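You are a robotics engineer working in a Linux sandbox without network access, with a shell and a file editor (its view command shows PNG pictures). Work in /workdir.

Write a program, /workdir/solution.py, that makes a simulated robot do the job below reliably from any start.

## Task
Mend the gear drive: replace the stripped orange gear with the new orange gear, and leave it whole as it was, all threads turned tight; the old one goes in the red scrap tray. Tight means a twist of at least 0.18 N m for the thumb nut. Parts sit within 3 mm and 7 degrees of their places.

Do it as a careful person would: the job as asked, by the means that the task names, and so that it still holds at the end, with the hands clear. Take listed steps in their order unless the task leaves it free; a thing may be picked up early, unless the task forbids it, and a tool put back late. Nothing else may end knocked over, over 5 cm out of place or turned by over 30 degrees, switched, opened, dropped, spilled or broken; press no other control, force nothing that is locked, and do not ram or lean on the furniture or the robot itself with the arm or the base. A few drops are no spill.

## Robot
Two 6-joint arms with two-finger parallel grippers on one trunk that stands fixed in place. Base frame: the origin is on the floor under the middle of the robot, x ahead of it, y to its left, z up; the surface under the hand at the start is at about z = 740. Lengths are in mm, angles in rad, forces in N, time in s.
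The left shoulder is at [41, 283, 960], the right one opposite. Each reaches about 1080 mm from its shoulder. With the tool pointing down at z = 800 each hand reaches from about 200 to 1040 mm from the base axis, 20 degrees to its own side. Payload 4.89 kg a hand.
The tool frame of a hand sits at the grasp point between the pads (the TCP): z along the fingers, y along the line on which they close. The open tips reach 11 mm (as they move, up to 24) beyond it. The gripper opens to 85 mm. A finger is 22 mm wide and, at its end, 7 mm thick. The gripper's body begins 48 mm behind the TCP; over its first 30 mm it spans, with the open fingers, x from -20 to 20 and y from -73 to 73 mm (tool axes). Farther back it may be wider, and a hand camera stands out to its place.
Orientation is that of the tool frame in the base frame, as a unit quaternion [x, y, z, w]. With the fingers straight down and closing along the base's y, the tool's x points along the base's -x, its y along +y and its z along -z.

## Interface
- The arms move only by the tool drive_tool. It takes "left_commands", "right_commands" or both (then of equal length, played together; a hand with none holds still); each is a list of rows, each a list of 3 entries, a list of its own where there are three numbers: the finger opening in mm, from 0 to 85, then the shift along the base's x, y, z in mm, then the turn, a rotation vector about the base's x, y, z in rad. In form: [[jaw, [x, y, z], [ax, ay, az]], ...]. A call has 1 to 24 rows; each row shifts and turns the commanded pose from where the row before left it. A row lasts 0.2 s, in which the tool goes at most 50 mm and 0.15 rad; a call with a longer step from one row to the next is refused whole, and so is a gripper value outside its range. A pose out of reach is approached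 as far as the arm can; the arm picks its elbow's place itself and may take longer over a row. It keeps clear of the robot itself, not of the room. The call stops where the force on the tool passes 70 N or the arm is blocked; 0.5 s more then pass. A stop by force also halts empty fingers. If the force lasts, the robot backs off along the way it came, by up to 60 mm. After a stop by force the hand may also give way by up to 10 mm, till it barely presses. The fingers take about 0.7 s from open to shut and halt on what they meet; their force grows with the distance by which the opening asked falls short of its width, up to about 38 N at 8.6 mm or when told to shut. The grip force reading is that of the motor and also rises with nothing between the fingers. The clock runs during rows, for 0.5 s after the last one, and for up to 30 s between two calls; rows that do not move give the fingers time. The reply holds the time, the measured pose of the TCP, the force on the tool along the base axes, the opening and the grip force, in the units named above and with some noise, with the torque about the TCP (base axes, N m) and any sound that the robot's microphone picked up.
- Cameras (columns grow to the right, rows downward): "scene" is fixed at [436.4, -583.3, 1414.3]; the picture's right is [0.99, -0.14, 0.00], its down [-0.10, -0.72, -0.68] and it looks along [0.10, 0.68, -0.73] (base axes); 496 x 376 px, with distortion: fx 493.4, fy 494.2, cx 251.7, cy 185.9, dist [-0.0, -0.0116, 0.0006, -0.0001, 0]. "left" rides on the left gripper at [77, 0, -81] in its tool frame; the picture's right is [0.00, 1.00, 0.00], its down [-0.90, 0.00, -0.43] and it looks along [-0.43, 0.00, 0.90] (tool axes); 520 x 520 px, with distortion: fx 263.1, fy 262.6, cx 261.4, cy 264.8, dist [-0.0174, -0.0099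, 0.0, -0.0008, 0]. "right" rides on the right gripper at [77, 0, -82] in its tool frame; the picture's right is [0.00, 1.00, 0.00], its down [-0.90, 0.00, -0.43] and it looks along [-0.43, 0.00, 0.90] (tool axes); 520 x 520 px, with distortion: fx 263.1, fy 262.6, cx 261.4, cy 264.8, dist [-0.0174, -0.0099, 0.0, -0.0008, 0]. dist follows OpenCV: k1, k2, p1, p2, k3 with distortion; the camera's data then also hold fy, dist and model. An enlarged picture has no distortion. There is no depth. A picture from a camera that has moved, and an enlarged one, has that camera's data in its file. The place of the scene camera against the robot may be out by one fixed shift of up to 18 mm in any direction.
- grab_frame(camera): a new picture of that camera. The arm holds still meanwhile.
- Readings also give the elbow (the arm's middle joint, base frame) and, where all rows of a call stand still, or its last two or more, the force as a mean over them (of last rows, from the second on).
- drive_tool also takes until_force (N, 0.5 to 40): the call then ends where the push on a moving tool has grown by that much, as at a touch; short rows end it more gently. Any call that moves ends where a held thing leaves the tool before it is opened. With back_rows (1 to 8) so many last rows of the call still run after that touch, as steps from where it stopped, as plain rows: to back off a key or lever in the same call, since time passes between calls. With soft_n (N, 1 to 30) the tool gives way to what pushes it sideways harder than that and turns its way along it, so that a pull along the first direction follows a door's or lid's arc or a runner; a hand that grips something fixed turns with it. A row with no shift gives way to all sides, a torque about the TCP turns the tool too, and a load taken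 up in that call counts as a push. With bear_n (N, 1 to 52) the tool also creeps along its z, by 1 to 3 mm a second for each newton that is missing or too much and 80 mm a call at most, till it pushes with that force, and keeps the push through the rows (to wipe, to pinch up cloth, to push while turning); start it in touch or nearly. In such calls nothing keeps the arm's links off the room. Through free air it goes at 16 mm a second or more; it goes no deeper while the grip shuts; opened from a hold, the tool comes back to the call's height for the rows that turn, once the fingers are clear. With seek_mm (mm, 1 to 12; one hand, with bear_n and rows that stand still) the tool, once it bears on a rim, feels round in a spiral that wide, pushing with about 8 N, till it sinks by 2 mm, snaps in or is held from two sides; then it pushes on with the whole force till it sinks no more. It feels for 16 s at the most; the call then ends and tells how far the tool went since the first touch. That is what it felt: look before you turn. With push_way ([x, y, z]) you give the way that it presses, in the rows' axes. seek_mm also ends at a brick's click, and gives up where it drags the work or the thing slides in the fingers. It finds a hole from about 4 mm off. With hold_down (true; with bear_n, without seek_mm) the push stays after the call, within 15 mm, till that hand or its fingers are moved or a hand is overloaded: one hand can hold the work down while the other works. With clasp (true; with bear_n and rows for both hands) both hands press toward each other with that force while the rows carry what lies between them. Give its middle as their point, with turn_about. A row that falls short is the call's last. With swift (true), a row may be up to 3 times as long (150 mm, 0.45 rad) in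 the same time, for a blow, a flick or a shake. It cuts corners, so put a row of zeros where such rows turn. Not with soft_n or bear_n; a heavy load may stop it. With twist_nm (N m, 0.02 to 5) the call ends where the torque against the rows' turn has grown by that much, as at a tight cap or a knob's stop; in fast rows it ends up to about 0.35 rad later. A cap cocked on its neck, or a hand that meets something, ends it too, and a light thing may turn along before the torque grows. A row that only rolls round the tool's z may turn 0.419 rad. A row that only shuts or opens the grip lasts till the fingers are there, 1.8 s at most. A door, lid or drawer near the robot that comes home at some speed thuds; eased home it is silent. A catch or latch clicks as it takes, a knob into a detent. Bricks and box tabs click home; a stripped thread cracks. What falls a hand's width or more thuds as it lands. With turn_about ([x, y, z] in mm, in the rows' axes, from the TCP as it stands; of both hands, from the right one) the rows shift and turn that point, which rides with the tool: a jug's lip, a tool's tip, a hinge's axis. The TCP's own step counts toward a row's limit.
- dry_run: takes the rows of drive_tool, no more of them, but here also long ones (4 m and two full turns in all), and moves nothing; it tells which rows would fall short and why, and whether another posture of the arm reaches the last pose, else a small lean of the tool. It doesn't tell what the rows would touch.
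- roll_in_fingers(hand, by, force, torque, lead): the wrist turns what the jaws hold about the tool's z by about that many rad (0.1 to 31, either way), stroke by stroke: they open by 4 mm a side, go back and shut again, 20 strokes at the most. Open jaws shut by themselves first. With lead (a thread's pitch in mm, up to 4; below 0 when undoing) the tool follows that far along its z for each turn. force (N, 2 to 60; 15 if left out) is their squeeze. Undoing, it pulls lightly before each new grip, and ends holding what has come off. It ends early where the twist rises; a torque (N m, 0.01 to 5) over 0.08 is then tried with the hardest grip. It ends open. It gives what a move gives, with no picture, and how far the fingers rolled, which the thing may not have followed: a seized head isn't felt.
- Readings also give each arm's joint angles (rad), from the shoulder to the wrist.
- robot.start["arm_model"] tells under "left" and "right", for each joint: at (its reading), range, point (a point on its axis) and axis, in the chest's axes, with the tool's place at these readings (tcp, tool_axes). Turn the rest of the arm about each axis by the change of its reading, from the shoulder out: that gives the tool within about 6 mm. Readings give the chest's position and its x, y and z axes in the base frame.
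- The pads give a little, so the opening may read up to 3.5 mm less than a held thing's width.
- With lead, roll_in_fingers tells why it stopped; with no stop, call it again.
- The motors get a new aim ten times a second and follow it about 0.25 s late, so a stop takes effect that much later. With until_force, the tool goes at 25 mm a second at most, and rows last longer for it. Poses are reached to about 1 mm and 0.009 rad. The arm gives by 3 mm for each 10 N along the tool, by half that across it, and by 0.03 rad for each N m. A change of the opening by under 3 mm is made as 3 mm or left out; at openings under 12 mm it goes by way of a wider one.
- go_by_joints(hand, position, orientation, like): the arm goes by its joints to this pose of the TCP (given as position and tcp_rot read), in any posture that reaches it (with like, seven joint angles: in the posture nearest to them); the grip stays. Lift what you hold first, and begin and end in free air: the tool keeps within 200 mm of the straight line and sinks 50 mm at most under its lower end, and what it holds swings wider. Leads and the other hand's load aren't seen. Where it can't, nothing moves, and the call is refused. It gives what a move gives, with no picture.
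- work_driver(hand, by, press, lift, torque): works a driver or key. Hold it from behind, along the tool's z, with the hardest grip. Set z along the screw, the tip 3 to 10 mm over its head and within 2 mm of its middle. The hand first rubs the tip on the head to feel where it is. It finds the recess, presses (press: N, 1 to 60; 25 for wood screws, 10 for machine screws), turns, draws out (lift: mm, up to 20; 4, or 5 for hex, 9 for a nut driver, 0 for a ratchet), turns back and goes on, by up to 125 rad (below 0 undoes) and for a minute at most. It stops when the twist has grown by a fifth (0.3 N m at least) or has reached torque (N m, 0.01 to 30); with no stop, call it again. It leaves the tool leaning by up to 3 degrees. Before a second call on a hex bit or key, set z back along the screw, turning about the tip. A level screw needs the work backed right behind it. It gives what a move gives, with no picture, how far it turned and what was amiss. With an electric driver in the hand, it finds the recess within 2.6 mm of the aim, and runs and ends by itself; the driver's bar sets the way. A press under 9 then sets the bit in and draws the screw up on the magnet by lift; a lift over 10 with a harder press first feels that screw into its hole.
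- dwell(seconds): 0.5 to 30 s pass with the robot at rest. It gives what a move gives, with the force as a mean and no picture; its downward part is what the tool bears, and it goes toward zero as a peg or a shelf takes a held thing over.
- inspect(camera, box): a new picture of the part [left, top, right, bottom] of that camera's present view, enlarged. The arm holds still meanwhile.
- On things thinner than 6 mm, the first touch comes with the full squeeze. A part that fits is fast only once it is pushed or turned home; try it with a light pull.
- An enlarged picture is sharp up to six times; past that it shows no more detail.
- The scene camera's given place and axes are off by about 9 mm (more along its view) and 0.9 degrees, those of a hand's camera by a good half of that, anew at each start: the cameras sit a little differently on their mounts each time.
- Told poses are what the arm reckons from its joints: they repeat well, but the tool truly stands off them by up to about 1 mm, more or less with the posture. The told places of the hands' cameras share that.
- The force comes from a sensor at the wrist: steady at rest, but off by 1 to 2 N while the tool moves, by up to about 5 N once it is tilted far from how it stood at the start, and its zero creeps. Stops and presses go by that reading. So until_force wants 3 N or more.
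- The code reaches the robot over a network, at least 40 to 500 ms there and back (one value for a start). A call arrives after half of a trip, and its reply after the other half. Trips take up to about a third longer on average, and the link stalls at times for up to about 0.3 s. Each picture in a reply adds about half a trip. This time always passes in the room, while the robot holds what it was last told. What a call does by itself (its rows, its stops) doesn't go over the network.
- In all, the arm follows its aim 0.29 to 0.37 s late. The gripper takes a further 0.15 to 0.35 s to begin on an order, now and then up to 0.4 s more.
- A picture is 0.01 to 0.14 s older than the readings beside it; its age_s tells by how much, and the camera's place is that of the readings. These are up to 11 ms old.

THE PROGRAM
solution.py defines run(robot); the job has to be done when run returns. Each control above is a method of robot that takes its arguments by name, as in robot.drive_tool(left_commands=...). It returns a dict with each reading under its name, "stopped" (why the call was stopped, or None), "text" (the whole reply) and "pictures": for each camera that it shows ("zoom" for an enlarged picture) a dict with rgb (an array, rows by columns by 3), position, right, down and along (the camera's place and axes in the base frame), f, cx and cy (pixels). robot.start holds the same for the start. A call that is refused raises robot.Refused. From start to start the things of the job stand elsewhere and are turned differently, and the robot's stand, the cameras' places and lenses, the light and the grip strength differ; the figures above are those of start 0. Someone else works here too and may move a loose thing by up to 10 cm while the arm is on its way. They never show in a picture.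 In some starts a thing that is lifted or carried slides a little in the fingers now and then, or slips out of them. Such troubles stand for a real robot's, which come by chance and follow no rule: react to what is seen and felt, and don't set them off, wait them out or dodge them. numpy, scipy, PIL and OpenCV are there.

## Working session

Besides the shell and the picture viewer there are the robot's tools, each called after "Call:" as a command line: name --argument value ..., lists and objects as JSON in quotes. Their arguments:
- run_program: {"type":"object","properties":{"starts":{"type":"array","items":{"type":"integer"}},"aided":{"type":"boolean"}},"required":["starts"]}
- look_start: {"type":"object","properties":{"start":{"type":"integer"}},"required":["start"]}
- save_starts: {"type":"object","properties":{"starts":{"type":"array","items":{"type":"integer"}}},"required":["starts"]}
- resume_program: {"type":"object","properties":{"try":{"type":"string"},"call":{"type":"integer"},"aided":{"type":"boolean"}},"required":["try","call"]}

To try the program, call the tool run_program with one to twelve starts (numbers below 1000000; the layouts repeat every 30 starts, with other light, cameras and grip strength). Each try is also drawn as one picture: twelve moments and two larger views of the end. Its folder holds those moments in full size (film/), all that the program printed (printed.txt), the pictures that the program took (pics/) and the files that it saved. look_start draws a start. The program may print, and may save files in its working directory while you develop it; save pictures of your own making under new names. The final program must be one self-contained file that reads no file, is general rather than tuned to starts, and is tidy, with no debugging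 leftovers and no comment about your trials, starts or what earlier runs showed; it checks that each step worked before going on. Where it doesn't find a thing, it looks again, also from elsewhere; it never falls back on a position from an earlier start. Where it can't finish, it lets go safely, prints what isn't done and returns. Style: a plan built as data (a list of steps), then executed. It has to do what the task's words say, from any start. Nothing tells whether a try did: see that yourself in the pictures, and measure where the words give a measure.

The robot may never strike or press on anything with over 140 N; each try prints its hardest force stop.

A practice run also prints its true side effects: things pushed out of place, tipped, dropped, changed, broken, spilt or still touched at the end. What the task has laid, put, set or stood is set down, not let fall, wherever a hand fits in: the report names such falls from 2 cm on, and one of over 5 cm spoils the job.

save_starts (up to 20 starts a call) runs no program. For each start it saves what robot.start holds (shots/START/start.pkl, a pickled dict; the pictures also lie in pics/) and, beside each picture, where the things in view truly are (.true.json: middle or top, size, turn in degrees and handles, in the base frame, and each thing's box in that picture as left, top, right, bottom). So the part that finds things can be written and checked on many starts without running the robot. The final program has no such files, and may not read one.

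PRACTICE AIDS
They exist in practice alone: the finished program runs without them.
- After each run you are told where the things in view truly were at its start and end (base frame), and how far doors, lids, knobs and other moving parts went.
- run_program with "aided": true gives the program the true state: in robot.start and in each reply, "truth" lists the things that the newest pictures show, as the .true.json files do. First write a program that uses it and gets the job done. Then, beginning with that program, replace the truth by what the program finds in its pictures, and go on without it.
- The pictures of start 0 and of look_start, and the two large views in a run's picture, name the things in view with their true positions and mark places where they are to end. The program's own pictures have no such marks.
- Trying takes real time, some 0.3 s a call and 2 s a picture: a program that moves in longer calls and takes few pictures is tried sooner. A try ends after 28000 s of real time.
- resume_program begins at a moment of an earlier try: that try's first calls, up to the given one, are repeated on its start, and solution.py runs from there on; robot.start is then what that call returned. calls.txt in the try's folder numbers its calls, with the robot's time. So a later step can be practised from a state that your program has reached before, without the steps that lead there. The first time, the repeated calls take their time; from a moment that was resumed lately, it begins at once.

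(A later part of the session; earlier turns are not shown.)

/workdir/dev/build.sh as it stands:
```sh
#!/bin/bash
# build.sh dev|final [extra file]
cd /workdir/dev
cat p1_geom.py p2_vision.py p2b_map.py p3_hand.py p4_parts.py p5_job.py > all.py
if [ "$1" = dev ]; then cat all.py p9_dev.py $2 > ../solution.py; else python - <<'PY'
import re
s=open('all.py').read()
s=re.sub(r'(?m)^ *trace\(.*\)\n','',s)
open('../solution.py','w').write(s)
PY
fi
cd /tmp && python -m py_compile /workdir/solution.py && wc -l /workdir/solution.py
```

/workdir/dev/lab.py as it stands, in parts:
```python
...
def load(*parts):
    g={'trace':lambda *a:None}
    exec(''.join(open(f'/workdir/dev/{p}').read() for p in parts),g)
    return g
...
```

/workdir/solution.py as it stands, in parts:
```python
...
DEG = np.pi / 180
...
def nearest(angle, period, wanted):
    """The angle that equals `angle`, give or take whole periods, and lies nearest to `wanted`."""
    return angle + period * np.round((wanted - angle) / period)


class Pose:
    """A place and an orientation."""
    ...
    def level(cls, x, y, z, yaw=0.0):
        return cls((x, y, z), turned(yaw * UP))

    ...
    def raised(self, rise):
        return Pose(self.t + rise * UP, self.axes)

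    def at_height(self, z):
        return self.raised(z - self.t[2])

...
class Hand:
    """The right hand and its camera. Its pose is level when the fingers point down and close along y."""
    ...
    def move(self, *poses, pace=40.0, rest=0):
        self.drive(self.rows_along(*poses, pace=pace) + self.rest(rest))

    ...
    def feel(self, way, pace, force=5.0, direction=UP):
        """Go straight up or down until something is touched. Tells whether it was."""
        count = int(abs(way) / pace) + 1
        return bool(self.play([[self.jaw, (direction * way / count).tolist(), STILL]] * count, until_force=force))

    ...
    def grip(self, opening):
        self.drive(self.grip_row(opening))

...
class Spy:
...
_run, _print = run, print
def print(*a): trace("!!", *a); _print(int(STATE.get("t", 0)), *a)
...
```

```bash
cd /workdir; tail -n +7 runs/010_start0/printed.txt | cut -c1-260 | grep -v "^stopped"; tail -40 runs/010_start0/solution.py; python - <<'E'
import json,glob
f=sorted(glob.glob('/workdir/shots/0/pics/*.true.json')+glob.glob('/workdir/shots/0/*.true.json'))
print(f)
for t in json.load(open(f[0])) if isinstance(json.load(open(f[0])),list) else json.load(open(f[0]))['things']:
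    if 'nut' in t['name']: print(t)
E
```

```text
1.4 -0.05; 3.3 -0.05; 4.8 -0.04; 6.9 -0.05; 8.3 -0.03; 10.1 -0.04; 11.7 -0.04; 13.6 -0.02; 15.2 -0.02; 17.2 -0.02; 18.8 -0.03; 20.5 -0.02; 
tw 0.10 t 82.1 p [540.2, -151.6, 822.0] yaw -4.36 F [0.0, 0.5, 0.0] M [-0.06, 0.01, -0.1] gap 28.1 gf 38.3 stopped in row 12 (right hand): the torque grew by the amount asked; t
[([540.0, 32.0, 802.0], -90.0, 0), ([540.0, -152.0, 802.0], -94.0, 0)]
tw 0.20 t 89.2 p [540.0, -151.7, 822.1] yaw -14.36 F [0.7, 1.1, -0.6] M [-0.15, -0.01, -0.09] gap 28.1 gf 37.6 stopped in row 6 (right hand): the torque grew by the amount asked; th
[([540.0, 32.0, 802.0], -90.0, 0), ([540.0, -152.0, 802.0], -104.0, 0)]
tw 0.25 t 94.9 p [539.9, -151.8, 822.1] yaw -18.42 F [0.5, 0.2, 0.5] M [-0.13, 0.03, -0.09] gap 28.1 gf 38.1 stopped in row 3 (right hand): the torque grew by the amount asked; th
[([540.0, 32.0, 802.0], -90.0, 0), ([539.0, -152.0, 802.0], -108.0, 0)]
-17.0 -0.16; -15.1 -0.13; -13.1 -0.12; -11.7 -0.16; -9.8 -0.12; -8.1 -0.12; -6.1 -0.09; -4.7 -0.08; -2.7 -0.06; -1.1 -0.06; 
-3.0 0.1 ; -5.2 0.14 ; -7.7 0.12 ; -9.9 0.15 ; -11.9 0.17 ; -14.2 0.18 ; -16.6 0.2 ; -18.8 0.22 ; -21.1 0.2 ; -23.3 0.22 ; -25.4 0.29 ; -27.8 0.27 ; -30.1 0.24 ; -32.6 0.21 ; -34.9 0.16 ; -37.2 0.13 ; -39.7 0.09 ; -41.9 0.04 ; -44.7 -0.04 ; -46.7 0.04 ; -48.6 
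    H,W=pic['rgb'].shape[:2]
    u=np.clip(u,h,W-h); v=np.clip(v,h,H-h)
    o=robot.inspect(camera=cam,box=[int(u-h),int(v-h),int(u+h),int(v+h)])
    return o['pictures']['zoom']
def short(o):
    print('   >>',[l for l in o['text'].split('\n') if not l.startswith(('left_','chest','right_joint','right_elbow','right_tcp','right_mean'))])
def truth(o,name):
    return [(t['centre'],t['yaw'],t.get('tilt')) for t in o.get('truth',[]) if name in t['name'] and 'centre' in t]
def roll(a,ang,dz=0,jaw=None,step=0.41,extra=0,**kw):
    if jaw is not None: a.jaw=jaw
    n=int(np.ceil(abs(ang)/step))
    return a.rows([[a.jaw,[0,0,dz/n],[0,0,-ang/n]] for _ in range(n)]+[[a.jaw,[0,0,0],[0,0,0]]]*extra,**kw)
def mz(robot,a):
    o=robot.dwell(seconds=0.5); a.sync(o); return o['right_moment'][2]
def run(robot):
    a=Arm(robot,'right')
    a.go([540,-152,860],0,jaw=40,extra=2)
    for d in ([.25,0,0],[0,.25,0],[0,0,-.25]):
        p=a.p.copy(); s=''
        for i in range(14):
            o=a.rows([[a.jaw,d,[0,0,0]]]); s+=' '+','.join('%.1f'%v for v in a.p-p)
        print(d,s)
    p=a.p.copy()
    for i in range(12):
        o=a.rows([[a.jaw,[0,0,0],[0,0,0.002]]]); print(o['right_joint angles'][6],end=' ')
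    print(a.p-p)
    a.go([540,-152,850],0); a.go([540,-152,821.5],0,step=10,extra=2); print('open',[mz(robot,a) for _ in range(4)])
    a.go(jaw=10,extra=2); print('shut',mz(robot,a),a.yaw)
    for i in range(12):
        o=roll(a,-0.03); print(round(a.yaw,1),o['right_moment'][2],end='; ')
    print()
    for tw in (0.1,0.2,0.25):
        o=roll(a,0.9,step=0.04,twist_nm=tw); a.show('tw %.2f'%tw); print(o['stopped'],mz(robot,a))
        a.go(jaw=38,extra=2); print(truth(robot.grab_frame(camera='right'),'nut')); a.go(jaw=10,extra=2)
    for i in range(10):
        o=roll(a,-0.03); print(round(a.yaw,1),o['right_moment'][2],end='; ')
    print()
    for i in range(50):
        o=roll(a,0.04); print(round(a.yaw,1),o['right_moment'][2],[l for l in o['text'].split('\n') if not l.startswith(('left','right','chest','clock'))] or '',end='; ')
    print(truth(robot.grab_frame(camera='right'),'nut'))
['/workdir/shots/0/pics/000_left.true.json', '/workdir/shots/0/pics/000_right.true.json', '/workdir/shots/0/pics/000_scene.true.json']
{'name': 'thumb nut', 'centre': [540.0, 32.0, 802.0], 'size': [28.0, 28.0, 15.0], 'yaw': -90.0, 'tilt': 0, 'foot_top_z': [795.0, 810.0], 'box': [69, 156, 104, 186]}
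{'name': 'thumb nut', 'centre': [540.0, -152.0, 802.0], 'size': [28.0, 28.0, 15.0], 'yaw': -90.0, 'tilt': 0, 'foot_top_z': [795.0, 810.0]}
```

```bash
cd /workdir/runs; for d in 011* 012* 013* 014* 015* 016* 017* 018* 020*; do [ -f $d/trace.txt ] && awk -v d=$d '/ step /{s=$0; sub(/^[0-9]+ [0-9]+ step /,"",s)} /stop: .*left the tool/{print d, $1, $2, s, $5, $(NF-2),$(NF-1),$NF}' $d/trace.txt; done; echo; grep -h " held " 020*/trace.txt | awk '{print $4,$5,$6,$7,$8,$9,$10,$11,$12}' | sort | awk 'NR%3==0' | head -70
```

```text
017_start33 275 552 put the new gear on its peg 4 [523.9, -74.0, 856.0]
017_start33 335 653 put the strip back 3 [489.7, -9.7, 837.0]
017_start38 286 441 put the strip back 3 [447.2, -209.8, 849.7]
020_start72 301 562 put the strip back 6 [397.4, -174.6, 855.1]
020_start72 356 654 put the strip back 9 [448.7, -159.4, 854.3]
020_start72 421 778 put the strip back 11 [443.3, -163.8, 859.0]
020_start73 268 445 put the strip back 11 [548.3, -62.6, 858.7]
020_start73 320 513 put the strip back 8 [442.7, -135.2, 850.2]

Trouble while trying to put the strip back: the
first nut (-0.0 -0.6 -10.1 y138.7 l0.6,-0.4) 27.90 
first nut (-0.1 -0.4 -11.0 y67.1 l-2.2,-0.0) 26.00 
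first nut (-0.1 0.4 -9.7 y67.4 l1.0,0.2) 25.90 
first nut (-0.2 -0.2 -12.1 y67.4 l-0.1,0.3) 25.90 
first nut (-0.2 -0.6 -9.9 y139.0 l0.7,-0.6) 27.90 
first nut (-0.3 0.3 -11.5 y-4.6 l-1.8,-0.1) 27.90 
first nut (-0.6 -0.4 -11.7 y139.5 l-0.3,0.0) 27.90 
first nut (0.1 0.4 -9.8 y67.2 l0.9,0.1) 25.90 
first nut (0.3 -0.1 -9.4 y66.8 l0.1,-0.9) 25.50 
new gear (-0.2 -0.9 -11.9 y-14.8 l1.6,-0.2) 53.70 
new gear (-0.8 -0.7 -10.8 y44.8 l2.0,-0.2) 53.60 
new gear (0.1 0.6 -11.0 y-15.1 l-1.7,-0.1) 53.50 
new gear (0.2 -0.4 -7.0 y15.0 l0.6,0.5) 53.10 
new gear (0.3 0.0 -11.8 y15.1 l0.9,-0.1) 53.60 
old gear (-0.2 -0.3 -9.4 y-89.9 l0.2,0.4) 54.70 
old gear (-0.8 0.5 -8.9 y-89.7 l-0.3,0.3) 54.70 
old gear (0.7 -0.7 -9.5 y-89.9 l0.8,-0.3) 54.80 
row 11 : the held thing left the tool;
row 9 : the held thing left the tool;
second nut (-0.0 0.4 -11.6 y67.2 l-2.4,-0.1) 26.00 
second nut (-0.3 -0.6 -10.0 y67.1 l1.8,-0.1) 26.00 
second nut (-0.4 0.0 -9.5 y67.4 l0.8,0.1) 25.50 
second nut (-0.4 0.4 -11.6 y67.3 l0.4,-0.0) 25.90 
second nut (-0.6 -0.3 -10.6 y67.0 l1.5,0.1) 26.00 
second nut (-0.8 -0.7 -11.0 y67.6 l0.5,-0.3) 26.00 
second nut (0.1 -0.5 -11.4 y67.9 l0.4,0.0) 26.00 
second nut (0.9 -0.1 -8.8 y67.5 l-0.2,-0.4) 25.50 
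strip (-0.2 0.1 -17.6 y-90.1 l-0.1,-0.1) 20.00  
strip (-0.6 0.4 -20.2 y-90.0 l-0.7,-0.1) 19.90  
strip (-0.8 -0.5 -19.7 y-90.0 l0.1,0.1) 20.00  
strip (0.1 -0.2 -21.1 y-90.0 l-1.9,0.5) 20.00  
strip (0.1 0.1 -20.4 y-89.9 l-0.2,0.1) 19.90  
strip (0.3 -0.8 -17.1 y-90.1 l-0.8,0.0) 20.00  
strip (0.4 -0.2 -19.4 y-90.2 l-0.3,-0.1) 20.00  
strip (0.6 0.1 -20.5 y-89.7 l0.9,0.4) 20.00  
```

```bash
cd /workdir/runs; for s in 72 73 71; do echo == $s; grep -E " (held|grasp|step|proud|set down|!!) " 020_start$s/trace.txt | grep -v "step \(move\|find\|feel\|calib\|meas\|check\|draw\|tight\|screw\|unscr\)" | sed -E 's/grasp ([a-z ]+) \([^)]*\)/grasp \1/' | cut -c1-130; done
```

```text
== 72
102 201 step lay the first nut aside
112 220 grasp first nut (440.2 -252.1 827.5 y3.8 l0.0,0.0) 27.11 28.00
116 224 held first nut (-0.1 0.1 -11.6 y-4.7 l-0.0,-0.1) 28.00
119 232 set down first nut True 0.17
168 341 step lay the second nut aside
178 360 grasp second nut (440.4 -68.2 827.7 y4.4 l0.0,0.0) 27.11 26.00
182 364 held second nut (-0.7 0.2 -11.7 y67.5 l-0.3,-0.1) 26.00
185 373 set down second nut True -0.24
189 379 step lay the strip aside
199 398 grasp strip (439.9 -160.0 812.4 y90.4 l-0.2,0.3) 20.00 20.00
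205 403 held strip (-0.2 0.1 -17.6 y-90.1 l-0.1,-0.1) 20.00
208 413 set down strip True -0.34
213 420 step put the stripped gear in the scrap tray
222 441 grasp old gear (440.0 -155.3 796.0 y90.2 l0.3,-0.2) 54.96 54.80
228 450 held old gear (-0.5 0.1 -9.2 y-89.8 l-0.5,0.3) 54.80
231 459 set down old gear True -0.23
237 467 step put the new gear on its peg
264 494 grasp new gear (322.6 -362.1 771.5 y-5.2 l0.5,8.0) 53.09 53.50
273 509 held new gear (-0.8 0.2 -13.8 y14.8 l-1.5,-8.1) 53.50
279 520 held new gear (-0.9 0.2 -13.7 y14.8 l-1.6,-8.0) 53.50
279 520 proud new gear -0.01 (440.1 -153.6 800.1 y105.6 l-8.1,-0.6) (439.9 -153.2 800.2 y105.7 l-8.2,-0.7)
285 529 step put the strip back
298 556 grasp strip (344.9 -186.2 772.9 y90.0 l-0.1,-0.2) 20.00 20.00
301 562   stop: row 6 : the held thing left the tool; the commanded  [-0.7, 0.1, -0.6] [-0.01, -0.12, 0.01] [397.4, -174.6, 855.1]
301 562 !! Trouble while trying to put the strip back: the arm was stopped (stopped in row 6 (right hand): the held thing left the
302 563 step put the strip back
349 643 grasp strip (370.6 -173.9 780.3 y64.5 l-1.7,-3.6) 20.34 20.00
356 654   stop: row 9 : the held thing left the tool; the commanded  [-0.5, 0.4, -0.3] [-0.05, -0.07, 0.02] [448.7, -159.4, 854.3]
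356 654 !! Trouble while trying to put the strip back: the arm was stopped (stopped in row 9 (right hand): the held thing left the
357 656 step put the strip back
399 726 grasp strip (409.1 -170.9 812.5 y2.7 l-0.2,0.1) 20.53 20.00
407 746 set down strip True -0.61
418 770 grasp strip (344.3 -185.1 773.3 y89.9 l0.0,0.0) 20.00 20.00
421 778   stop: row 11 : the held thing left the tool; the commanded [-0.4, 0.3, -1.1] [-0.03, -0.06, 0.0] [443.3, -163.8, 859.0]
421 778 !! Trouble while trying to put the strip back: the arm was stopped (stopped in row 11 (right hand): the held thing left th
422 779 step put the strip back
463 847 grasp strip (383.9 -183.4 804.3 y8.3 l0.4,0.3) 20.27 20.00
471 867 set down strip True -0.36
481 889 grasp strip (333.0 -183.7 773.2 y90.1 l0.2,0.4) 20.00 20.00
491 904 held strip (0.6 0.1 -20.5 y-89.7 l0.0,0.2) 20.00
495 910 held strip (0.6 0.1 -20.5 y-89.7 l0.9,0.4) 20.00
495 910 proud strip -0.35 (440.1 -161.2 815.0 y90.2 l0.3,-0.2) (440.3 -161.1 815.4 y90.0 l0.2,-0.0)
501 918 step put the second nut on its stud
508 934 grasp second nut (354.4 -49.7 774.0 y0.1 l0.1,-0.2) 27.11 26.00
517 945 held second nut (-0.4 0.0 -9.5 y67.6 l0.8,0.2) 25.50
525 958 held second nut (-0.4 0.0 -9.5 y67.4 l0.8,0.1) 25.50
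525 958 proud second nut 0.09 (439.9 -67.9 825.3 y4.4 l-0.9,-0.3) (440.0 -68.3 825.2 y4.6 l-0.7,-0.2)
586 1074 step put the first nut on its stud
594 1090 grasp first nut (454.6 -324.3 774.8 y0.2 l-0.3,-0.3) 27.11 28.00
603 1101 held first nut (0.2 0.1 -11.9 y-4.8 l0.2,0.2) 28.00
608 1109 held first nut (0.2 0.1 -11.9 y-4.7 l0.1,0.5) 28.00
608 1109 proud first nut 0.26 (439.6 -252.7 828.0 y4.7 l-0.1,-0.6) (439.6 -252.7 827.8 y4.8 l-0.2,-0.2)
696 1261 !! The drive is mended and the stripped gear lies in the scrap tray.
== 73
90 146 step lay the first nut aside
99 160 grasp first nut (541.2 -152.0 828.7 y3.7 l-0.1,-0.0) 27.11 27.90
103 163 held first nut (-0.6 -0.4 -11.7 y139.5 l-0.3,0.0) 27.90
106 171 set down first nut True 0.76
158 271 step lay the second nut aside
170 290 grasp second nut (538.7 32.3 828.2 y4.2 l-0.1,-0.0) 27.11 26.00
174 293 held second nut (0.1 -0.5 -11.4 y67.9 l0.4,0.0) 26.00
177 301 set down second nut True 0.71
181 306 step lay the strip aside
194 326 grasp strip (540.3 -59.7 812.6 y90.0 l-0.3,-0.2) 20.00 20.00
200 331 held strip (-0.3 -0.6 -16.9 y-89.8 l0.7,0.4) 20.00
203 340 set down strip True -0.29
208 346 step put the stripped gear in the scrap tray
217 364 grasp old gear (540.0 -55.0 796.2 y90.3 l0.0,-0.2) 54.96 54.90
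223 371 held old gear (-0.5 -0.6 -8.8 y-89.7 l0.7,0.5) 54.90
226 380 set down old gear True -0.74
232 386 step put the new gear on its peg
239 400 grasp new gear (454.5 -234.5 770.0 y-35.9 l0.0,0.0) 53.09 53.60
248 412 held new gear (-0.6 -0.7 -11.1 y44.8 l1.8,-0.3) 53.60
251 417 held new gear (-0.8 -0.7 -10.8 y44.8 l2.0,-0.2) 53.60
251 417 proud new gear 0.47 (540.0 -54.2 798.5 y75.8 l-0.9,-1.7) (539.2 -54.3 798.3 y75.6 l-0.8,-1.7)
257 423 step put the strip back
265 438 grasp strip (437.0 -84.9 773.0 y89.2 l-0.1,0.1) 20.00 20.00
268 445   stop: row 11 : the held thing left the tool; the commanded [-0.4, 0.0, 0.1] [-0.02, -0.05, 0.0] [548.3, -62.6, 858.7]
268 445 !! Trouble while trying to put the strip back: the arm was stopped (stopped in row 11 (right hand): the held thing left th
269 446 step put the strip back
316 507 grasp strip (497.3 -101.5 811.3 y14.4 l-6.4,-1.3) 20.00 20.40
320 513   stop: row 8 : the held thing left the tool; the commanded  [0.2, 0.0, -0.7] [0.01, 0.06, 0.01] [442.7, -135.2, 850.2]
320 513 !! Trouble while trying to put the strip back: the arm was stopped (stopped in row 8 (right hand): the held thing left the
321 514 step put the strip back
362 572 grasp strip (475.5 -79.6 790.1 y55.1 l0.2,-0.0) 21.54 20.80
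386 603 set down strip True -1.30
388 606 !! Trouble while trying to put the strip back: the strip does not go on as it is held
390 608 step put the strip back
398 625 grasp strip (444.4 -87.3 773.5 y87.2 l-0.3,-0.2) 20.00 20.00
408 637 held strip (-0.8 -0.5 -19.7 y-90.0 l0.1,0.1) 20.00
414 646 held strip (-0.7 -0.6 -19.7 y-90.1 l0.6,0.4) 20.00
414 646 proud strip 0.07 (539.8 -58.7 815.2 y90.3 l-0.2,-0.3) (539.9 -58.9 815.1 y90.2 l0.1,-0.1)
420 653 step put the second nut on its stud
428 667 grasp second nut (453.4 49.4 774.7 y0.3 l0.1,-0.2) 27.11 26.00
437 676 held second nut (-0.3 -0.6 -10.0 y67.1 l1.8,-0.1) 26.00
443 684 held second nut (-0.5 -0.7 -9.8 y67.3 l2.0,-0.2) 26.00
443 684 proud second nut 0.68 (539.7 33.5 826.3 y5.4 l-1.7,0.3) (539.7 33.2 825.9 y5.3 l-1.8,-0.1)
555 842 step put the first nut on its stud
564 857 grasp first nut (566.8 -221.0 774.5 y1.1 l0.1,0.5) 27.11 27.90
573 866 held first nut (-0.0 -0.6 -10.1 y138.7 l0.6,-0.4) 27.90
578 873 held first nut (-0.2 -0.6 -9.9 y139.0 l0.7,-0.6) 27.90
578 873 proud first nut 1.05 (539.8 -151.0 826.8 y4.7 l-0.6,0.5) (539.2 -150.6 825.9 y4.8 l-0.6,0.3)
663 1000 !! The drive is mended and the stripped gear lies in the scrap tray.
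== 71
92 165 step lay the first nut aside
101 180 grasp first nut (490.1 -201.0 827.9 y6.2 l0.0,-0.2) 27.11 25.90
105 184 held first nut (-0.4 0.4 -11.4 y68.1 l0.1,0.4) 25.90
108 192 set down first nut True 0.67
156 292 step lay the second nut aside
168 312 grasp second nut (489.3 -16.7 828.2 y4.2 l-0.5,-0.1) 27.11 25.90
172 316 held second nut (-0.4 0.4 -11.6 y67.3 l0.4,-0.0) 25.90
175 325 set down second nut True 0.51
179 330 step lay the strip aside
190 349 grasp strip (489.2 -108.7 812.3 y90.4 l-0.2,-0.3) 20.00 19.90
196 354 held strip (-0.4 0.4 -16.8 y-90.1 l-0.3,-0.0) 19.90
199 363 set down strip True -0.35
204 370 step put the stripped gear in the scrap tray
217 396 grasp old gear (489.3 -103.6 796.2 y89.6 l0.2,0.3) 54.96 54.70
223 404 held old gear (-0.8 0.5 -8.9 y-89.7 l-0.3,0.3) 54.70
226 413 set down old gear True -0.33
232 420 step put the new gear on its peg
245 444 grasp new gear (581.9 -169.0 769.8 y0.1 l-0.2,-0.0) 53.09 53.50
254 456 held new gear (0.1 0.6 -11.0 y-15.1 l-1.7,-0.1) 53.50
262 470 held new gear (-0.0 0.6 -10.9 y-15.1 l-1.6,-0.1) 53.50
262 470 proud new gear 0.05 (490.7 -105.0 798.0 y75.6 l0.4,1.7) (490.3 -104.7 798.1 y75.7 l0.3,1.7)
268 477 step put the strip back
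279 498 grasp strip (394.7 -110.4 773.6 y90.5 l-0.1,0.1) 20.00 19.90
289 511 held strip (-0.7 0.4 -20.1 y-90.0 l-0.2,-0.1) 19.90
293 517 held strip (-0.6 0.4 -20.2 y-90.0 l-0.7,-0.1) 19.90
293 517 proud strip 0.29 (490.0 -108.2 815.4 y90.5 l-0.2,0.4) (489.7 -108.0 815.1 y90.3 l-0.1,0.2)
299 525 step put the second nut on its stud
307 540 grasp second nut (411.2 24.1 774.5 y-0.1 l0.3,-0.1) 27.11 0.00
308 542 !! Trouble while trying to put the second nut on its stud: the fingers missed the second nut
311 548 step put the second nut on its stud
332 573 grasp second nut (391.8 81.5 774.2 y-8.4 l0.3,-0.1) 27.11 25.70
341 583 held second nut (-0.1 0.4 -9.5 y-4.7 l0.1,-0.1) 25.70
348 594 held second nut (-0.3 0.4 -9.2 y-4.7 l0.1,0.1) 25.70
348 594 proud second nut 0.51 (489.2 -17.3 825.7 y5.2 l-0.2,-0.1) (489.2 -17.2 825.5 y5.0 l-0.2,0.1)
457 761 step put the first nut on its stud
467 780 grasp first nut (504.0 -273.0 774.3 y1.0 l0.1,-0.2) 27.11 25.90
476 790 held first nut (0.1 0.4 -9.8 y67.2 l0.9,0.1) 25.90
481 798 held first nut (-0.1 0.4 -9.7 y67.4 l1.0,0.2) 25.90
481 798 proud first nut 0.71 (489.1 -201.0 826.2 y4.7 l-1.0,-0.3) (489.1 -200.9 825.6 y4.5 l-0.9,-0.2)
574 942 !! The drive is mended and the stripped gear lies in the scrap tray.
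```

```bash
cd /workdir/dev; cp ../solution.py /workdir/dev/sol_020.py; cat > x_strip.py <<'E'

def run(robot):
    robot = Spy(robot)
    o = robot.grab_frame(camera="right")
    robot.start = {**robot.dwell(seconds=0.5), "pictures": o["pictures"]}
    hand = Hand(robot); hand.jaw = 0.0
    def true(name):
        for t in robot.grab_frame(camera="right")["truth"] + robot.grab_frame(camera="scene")["truth"]:
            if name in t["name"] and "centre" in t: return t
    tray = np.array(true("tray")["centre"][:2]); base = np.array(true("drive base")["centre"][:2])
    places = {"board": (base + (-100, -25), 748.0), "rim": (tray, 772.0)}
    hand.feel(24, 4, force=7); hand.move(hand.pose.at_height(850), pace=20)
    here = "drive"; depth = 7
    for k in range(22):
        goal = "board" if here != "board" else "rim"
        xy, z = places[goal]
        try:
            hand.move(Pose.level(*xy, 850, np.pi / 2), rest=2)
            t = true("strip")
            _print(k, here, "depth %.1f" % depth, "-> %.1f" % (t["centre"][2] + 2.5 - hand.pose.t[2] + 24.3), t["tilt"], t["centre"][0] - round(hand.pose.t[0]), t["centre"][1] - round(hand.pose.t[1]))
            hand.feel(max(z + 24.3 + 5, z + 5 + 24.3 - depth + 5) - hand.pose.t[2], 4, force=6); hand.feel(-25, 1.5, force=4)
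            hand.grip(34); here = goal
            hand.move(hand.pose.at_height(850), pace=20)
        except Trouble as e:
            _print(k, here, "depth %.1f" % depth, "DROP", hand.pose.t.round())
            robot.dwell(seconds=1); hand.grip(34); here = "board"
        t = true("strip")
        if t["tilt"] > 3 or t["centre"][2] > 776: _print("tumbled", t); return
        depth = 4.3 if t["centre"][2] < 755 else 13
        g = Pose.level(*t["centre"][:2], (753 if depth < 5 else 777) + 24.3 - depth, nearest((t["yaw"]) * DEG, np.pi, np.pi / 2))
        hand.move(g.at_height(850)); hand.move(g.raised(15), pace=20, rest=1); hand.feel(-15, 3.6, force=6); hand.grip(0)
        hand.feel(24, 4, force=7); hand.move(hand.pose.at_height(850), pace=20)
E
./build.sh dev x_strip.py
```

```text
1673 /workdir/solution.py
```

Call:
resume_program --try "020_start72" --call 199 --aided true

```text
start 72: the program ran to its end; ended at 634 s after 148 calls; force stops 0; side effects: none; picture: runs/021_start72/film.png
truly, at the start (base frame, mm): small green gear middle [440.0, -113.0, 782.0], turned -70.0 degrees; new orange gear middle [320.0, -362.0, 752.0], turned 160.0 degrees; large blue gear middle [440.0, -206.0, 782.0], turned -90.0 degrees; wooden strip middle [440.0, -160.0, 792.0], turned -90.0 degrees; thumb nut middle [440.0, -68.0, 802.0], turned -90.0 degrees; thumb nut middle [440.0, -252.0, 802.0], turned -90.0 degrees; stripped orange gear middle [440.0, -155.0, 782.0], turned -90.0 degrees; red scrap tray top [445.0, 75.0, 752.0], turned -90.0 degrees; gear drive leaflet middle [736.0, -70.0, 873.0], turned -92.0 degrees; red scrap tray middle [445.0, 75.0, 760.0], turned -90.0 degrees; drive base middle [440.0, -160.0, 777.0], turned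 -90.0 degrees; yellow painting t-shirt middle [605.0, 371.0, 775.0], its own corners (two of the hem, then the upper outer ends) [[609.0, 452.0, 742.0], [628.0, 376.0, 741.0], [507.0, 355.0, 741.0], [678.0, 432.0, 743.0]], the middle of its top edge [552.0, 279.0, 742.0], 17% lying open; black work board middle [405.0, -160.0, 747.0], turned -90.0 degrees; folded red t-shirt middle [610.0, -703.0, 771.0], turned -89.0 degrees; folded blue t-shirt middle [619.0, -698.0, 750.0], turned -91.0 degrees
truly, at the end (base frame, mm): small green gear middle [440.0, -114.0, 782.0], turned -70.0 degrees; new orange gear middle [320.0, -362.0, 752.0], turned 160.0 degrees; large blue gear middle [440.0, -206.0, 782.0], turned -90.0 degrees; wooden strip middle [440.0, 26.0, 774.0], turned -113.0 degrees; thumb nut middle [354.0, -50.0, 755.0], turned -22.0 degrees; thumb nut middle [455.0, -324.0, 755.0], turned -95.0 degrees; stripped orange gear middle [440.0, -156.0, 782.0], turned -90.0 degrees; red scrap tray top [445.0, 75.0, 752.0], turned -90.0 degrees; red scrap tray middle [445.0, 75.0, 760.0], turned -90.0 degrees; drive base middle [440.0, -160.0, 777.0], turned -90.0 degrees; black work board middle [405.0, -160.0, 747.0], turned -90.0 degrees; gear drive leaflet middle [736.0, -70.0, 873.0], turned -92.0 degrees; yellow painting t-shirt middle [605.0, 371.0, 775.0], its own corners (two of the hem, then the upper outer ends) [[609.0, 452.0, 742.0], [628.0, 376.0, 741.0], [507.0, 355.0, 741.0], [678.0, 432.0, 743.0]], the middle of its top edge [552.0, 279.0, 742.0], 17% lying open
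0 drive depth 7.0 -> 7.3 1 0.0 0.0
1 board depth 4.3 -> 4.9 1 0.0 0.0
2 rim depth 13.0 -> 13.6 0 0.0 0.0
3 board depth 4.3 -> 4.6 0 -1.0 1.0
4 rim depth 13.0 -> 11.9 0 -1.0 0.0
5 board depth 4.3 -> 4.5 0 0.0 0.0
6 rim depth 13.0 -> 9.7 0 0.0 1.0
7 board depth 4.3 -> 4.1 0 0.0 0.0
8 rim depth 13.0 -> 12.8 0 0.0 0.0
9 board depth 4.3 DROP [444.  74. 850.]
tumbled {'name': 'wooden strip', 'centre': [440.0, 26.0, 774.0], 'size': [212.0, 20.0, 5.0], 'yaw': -113.0, 'tilt': 11, 'foot_top_z': [752.0, 796.0]}
```

```bash
cd /workdir/dev; cat > x_strip.py <<'E'

def run(robot):
    robot = Spy(robot)
    o = robot.grab_frame(camera="right")
    robot.start = {**robot.dwell(seconds=0.5), "pictures": o["pictures"]}
    hand = Hand(robot); hand.jaw = 0.0
    def true(name):
        for cam in ("right", "scene"):
            for t in robot.grab_frame(camera=cam)["truth"]:
                if name in t["name"] and "centre" in t: return t
    tray = np.array(true("tray")["centre"][:2]); base = np.array(true("drive base")["centre"][:2])
    def depth():
        t = true("strip")
        return "%.1f/%d/%d,%d" % (t["centre"][2] + 2.5 - hand.pose.t[2] + 24.3, t["tilt"], t["centre"][0] - round(hand.pose.t[0]), t["centre"][1] - round(hand.pose.t[1]))
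    for k in range(24):
        d = [depth()]
        try:
            hand.feel(24, 4, force=7); hand.move(hand.pose.at_height(850), pace=20); d.append(depth())
            hand.move(Pose.level(*(tray + (-110, -200)), 850, np.pi / 2), rest=2); d.append(depth())
            hand.move(Pose.level(*tray, 850, np.pi / 2), rest=2); d.append(depth())
            hand.feel(810 - hand.pose.t[2], 4, force=6); hand.feel(-30, 2, force=4)
            hand.grip(34)
            _print(k, *d)
        except Trouble as e:
            _print(k, *d, "DROP", hand.pose.t.round())
            robot.dwell(seconds=1); hand.grip(34)
        t = true("strip")
        if t["tilt"] > 3 or t["centre"][2] > 776: _print("tumbled", t); return
        g = Pose.level(*t["centre"][:2], (753 + 24.3 - 4.3 if t["centre"][2] < 755 else 777 + 24.3 - 14), nearest((t["yaw"]) * DEG, np.pi, np.pi / 2))
        hand.move(hand.pose.raised(20)); hand.move(g.raised(25), g.raised(15), pace=20, rest=1); hand.feel(-15, 3.6, force=6); hand.grip(0)
E
./build.sh dev x_strip.py; grep "grasp strip" ../runs/020_start73/trace.txt | head -1
```

```text
1671 /workdir/solution.py
194 326 grasp strip (540.3 -59.9 812.5 y90.3 l0.0,-0.0) (540.3 -59.7 812.6 y90.0 l-0.3,-0.2) 20.00 20.00
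```

Call:
resume_program --try "020_start72" --call 199 --aided true

```text
start 72: the program ran to its end; ended at 1019 s after 388 calls; force stops 0; side effects: gd bridge is still touched; picture: runs/022_start72/film.png
truly, at the start (base frame, mm): small green gear middle [440.0, -113.0, 782.0], turned -70.0 degrees; new orange gear middle [320.0, -362.0, 752.0], turned 160.0 degrees; large blue gear middle [440.0, -206.0, 782.0], turned -90.0 degrees; wooden strip middle [440.0, -160.0, 792.0], turned -90.0 degrees; thumb nut middle [440.0, -68.0, 802.0], turned -90.0 degrees; thumb nut middle [440.0, -252.0, 802.0], turned -90.0 degrees; stripped orange gear middle [440.0, -155.0, 782.0], turned -90.0 degrees; red scrap tray top [445.0, 75.0, 752.0], turned -90.0 degrees; gear drive leaflet middle [736.0, -70.0, 873.0], turned -92.0 degrees; red scrap tray middle [445.0, 75.0, 760.0], turned -90.0 degrees; drive base middle [440.0, -160.0, 777.0], turned -90.0 degrees; yellow painting t-shirt middle [605.0, 371.0, 775.0], its own corners (two of the hem, then the upper outer ends) [[609.0, 452.0, 742.0], [628.0, 376.0, 741.0], [507.0, 355.0, 741.0], [678.0, 432.0, 743.0]], the middle of its top edge [552.0, 279.0, 742.0], 17% lying open; black work board middle [405.0, -160.0, 747.0], turned -90.0 degrees; folded red t-shirt middle [610.0, -703.0, 771.0], turned -89.0 degrees; folded blue t-shirt middle [619.0, -698.0, 750.0], turned -91.0 degrees
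truly, at the end (base frame, mm): small green gear middle [440.0, -114.0, 782.0], turned -70.0 degrees; new orange gear middle [320.0, -362.0, 752.0], turned 160.0 degrees; large blue gear middle [440.0, -206.0, 782.0], turned -90.0 degrees; wooden strip middle [445.0, 75.0, 775.0], turned -90.0 degrees; thumb nut middle [354.0, -50.0, 755.0], turned -22.0 degrees; thumb nut middle [455.0, -324.0, 755.0], turned -95.0 degrees; stripped orange gear middle [440.0, -156.0, 782.0], turned -90.0 degrees; red scrap tray top [445.0, 76.0, 752.0], turned -90.0 degrees; red scrap tray middle [445.0, 76.0, 760.0], turned -90.0 degrees; drive base middle [440.0, -160.0, 777.0], turned -90.0 degrees; black work board middle [405.0, -160.0, 747.0], turned -90.0 degrees; gear drive leaflet middle [736.0, -70.0, 873.0], turned -92.0 degrees; yellow painting t-shirt middle [605.0, 371.0, 775.0], its own corners (two of the hem, then the upper outer ends) [[609.0, 452.0, 742.0], [628.0, 376.0, 741.0], [507.0, 355.0, 741.0], [678.0, 432.0, 743.0]], the middle of its top edge [552.0, 279.0, 742.0], 17% lying open
0 7.2/0/0,0 7.1/0/0,0 6.6/1/0,0 6.7/1/0,0
1 14.3/0/0,0 14.5/0/0,0 14.1/0/0,1 13.8/1/-1,0
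2 13.3/0/0,0 13.7/0/0,0 13.5/1/0,0 13.9/0/0,0
3 12.8/0/0,0 14.2/1/0,0 13.3/0/0,0 13.1/0/-1,0
4 13.7/0/0,0 13.9/0/0,1 14.0/0/0,1 14.5/0/1,0
5 13.3/0/0,0 13.9/0/0,0 14.0/0/0,0 14.4/1/0,0
6 12.8/0/0,0 13.9/0/0,-1 13.0/0/-1,0 13.3/0/0,-1
7 13.1/0/0,0 13.6/0/0,-1 13.4/0/-1,0 13.0/0/0,-1
8 13.5/0/0,0 13.6/0/0,0 13.8/0/0,1 14.0/0/-1,0
9 13.0/0/0,0 13.7/0/0,0 13.8/0/-1,1 14.0/0/1,1
10 12.6/0/0,0 13.2/1/0,0 13.5/0/0,1 12.9/0/0,1
11 12.7/0/0,0 13.9/0/0,0 12.9/0/0,1 13.0/0/0,0
12 13.6/0/0,0 14.5/0/-1,0 13.9/0/0,-1 14.1/0/-1,0
13 13.2/0/0,0 13.8/0/0,0 14.1/0/0,0 14.0/0/0,0
14 12.8/0/0,0 14.0/0/0,0 12.7/0/0,0 12.9/0/0,0
15 13.4/0/-1,0 14.2/0/0,0 13.4/1/0,0 14.1/1/-1,0
16 12.7/0/0,0 11.4/0/0,0 11.9/0/0,0 10.4/0/0,0
17 14.5/0/0,0 13.7/0/0,0 14.4/0/0,0 13.9/1/0,0
18 14.7/0/0,0 14.7/0/0,-1 14.3/1/0,-1 14.9/1/0,-1
19 13.1/0/0,0 13.4/0/0,0 11.7/0/0,-1 12.1/0/0,-1
20 13.9/0/0,0 14.7/0/0,0 13.8/0/0,0 14.0/0/0,0
21 13.6/0/0,0 12.4/0/0,0 10.6/1/-1,0 10.1/0/0,0
22 12.7/0/-1,0 13.8/0/0,0 12.7/1/0,-1 13.6/0/0,0
23 13.5/0/0,0 14.8/0/0,0 13.9/0/0,0 14.0/0/-1,0
```

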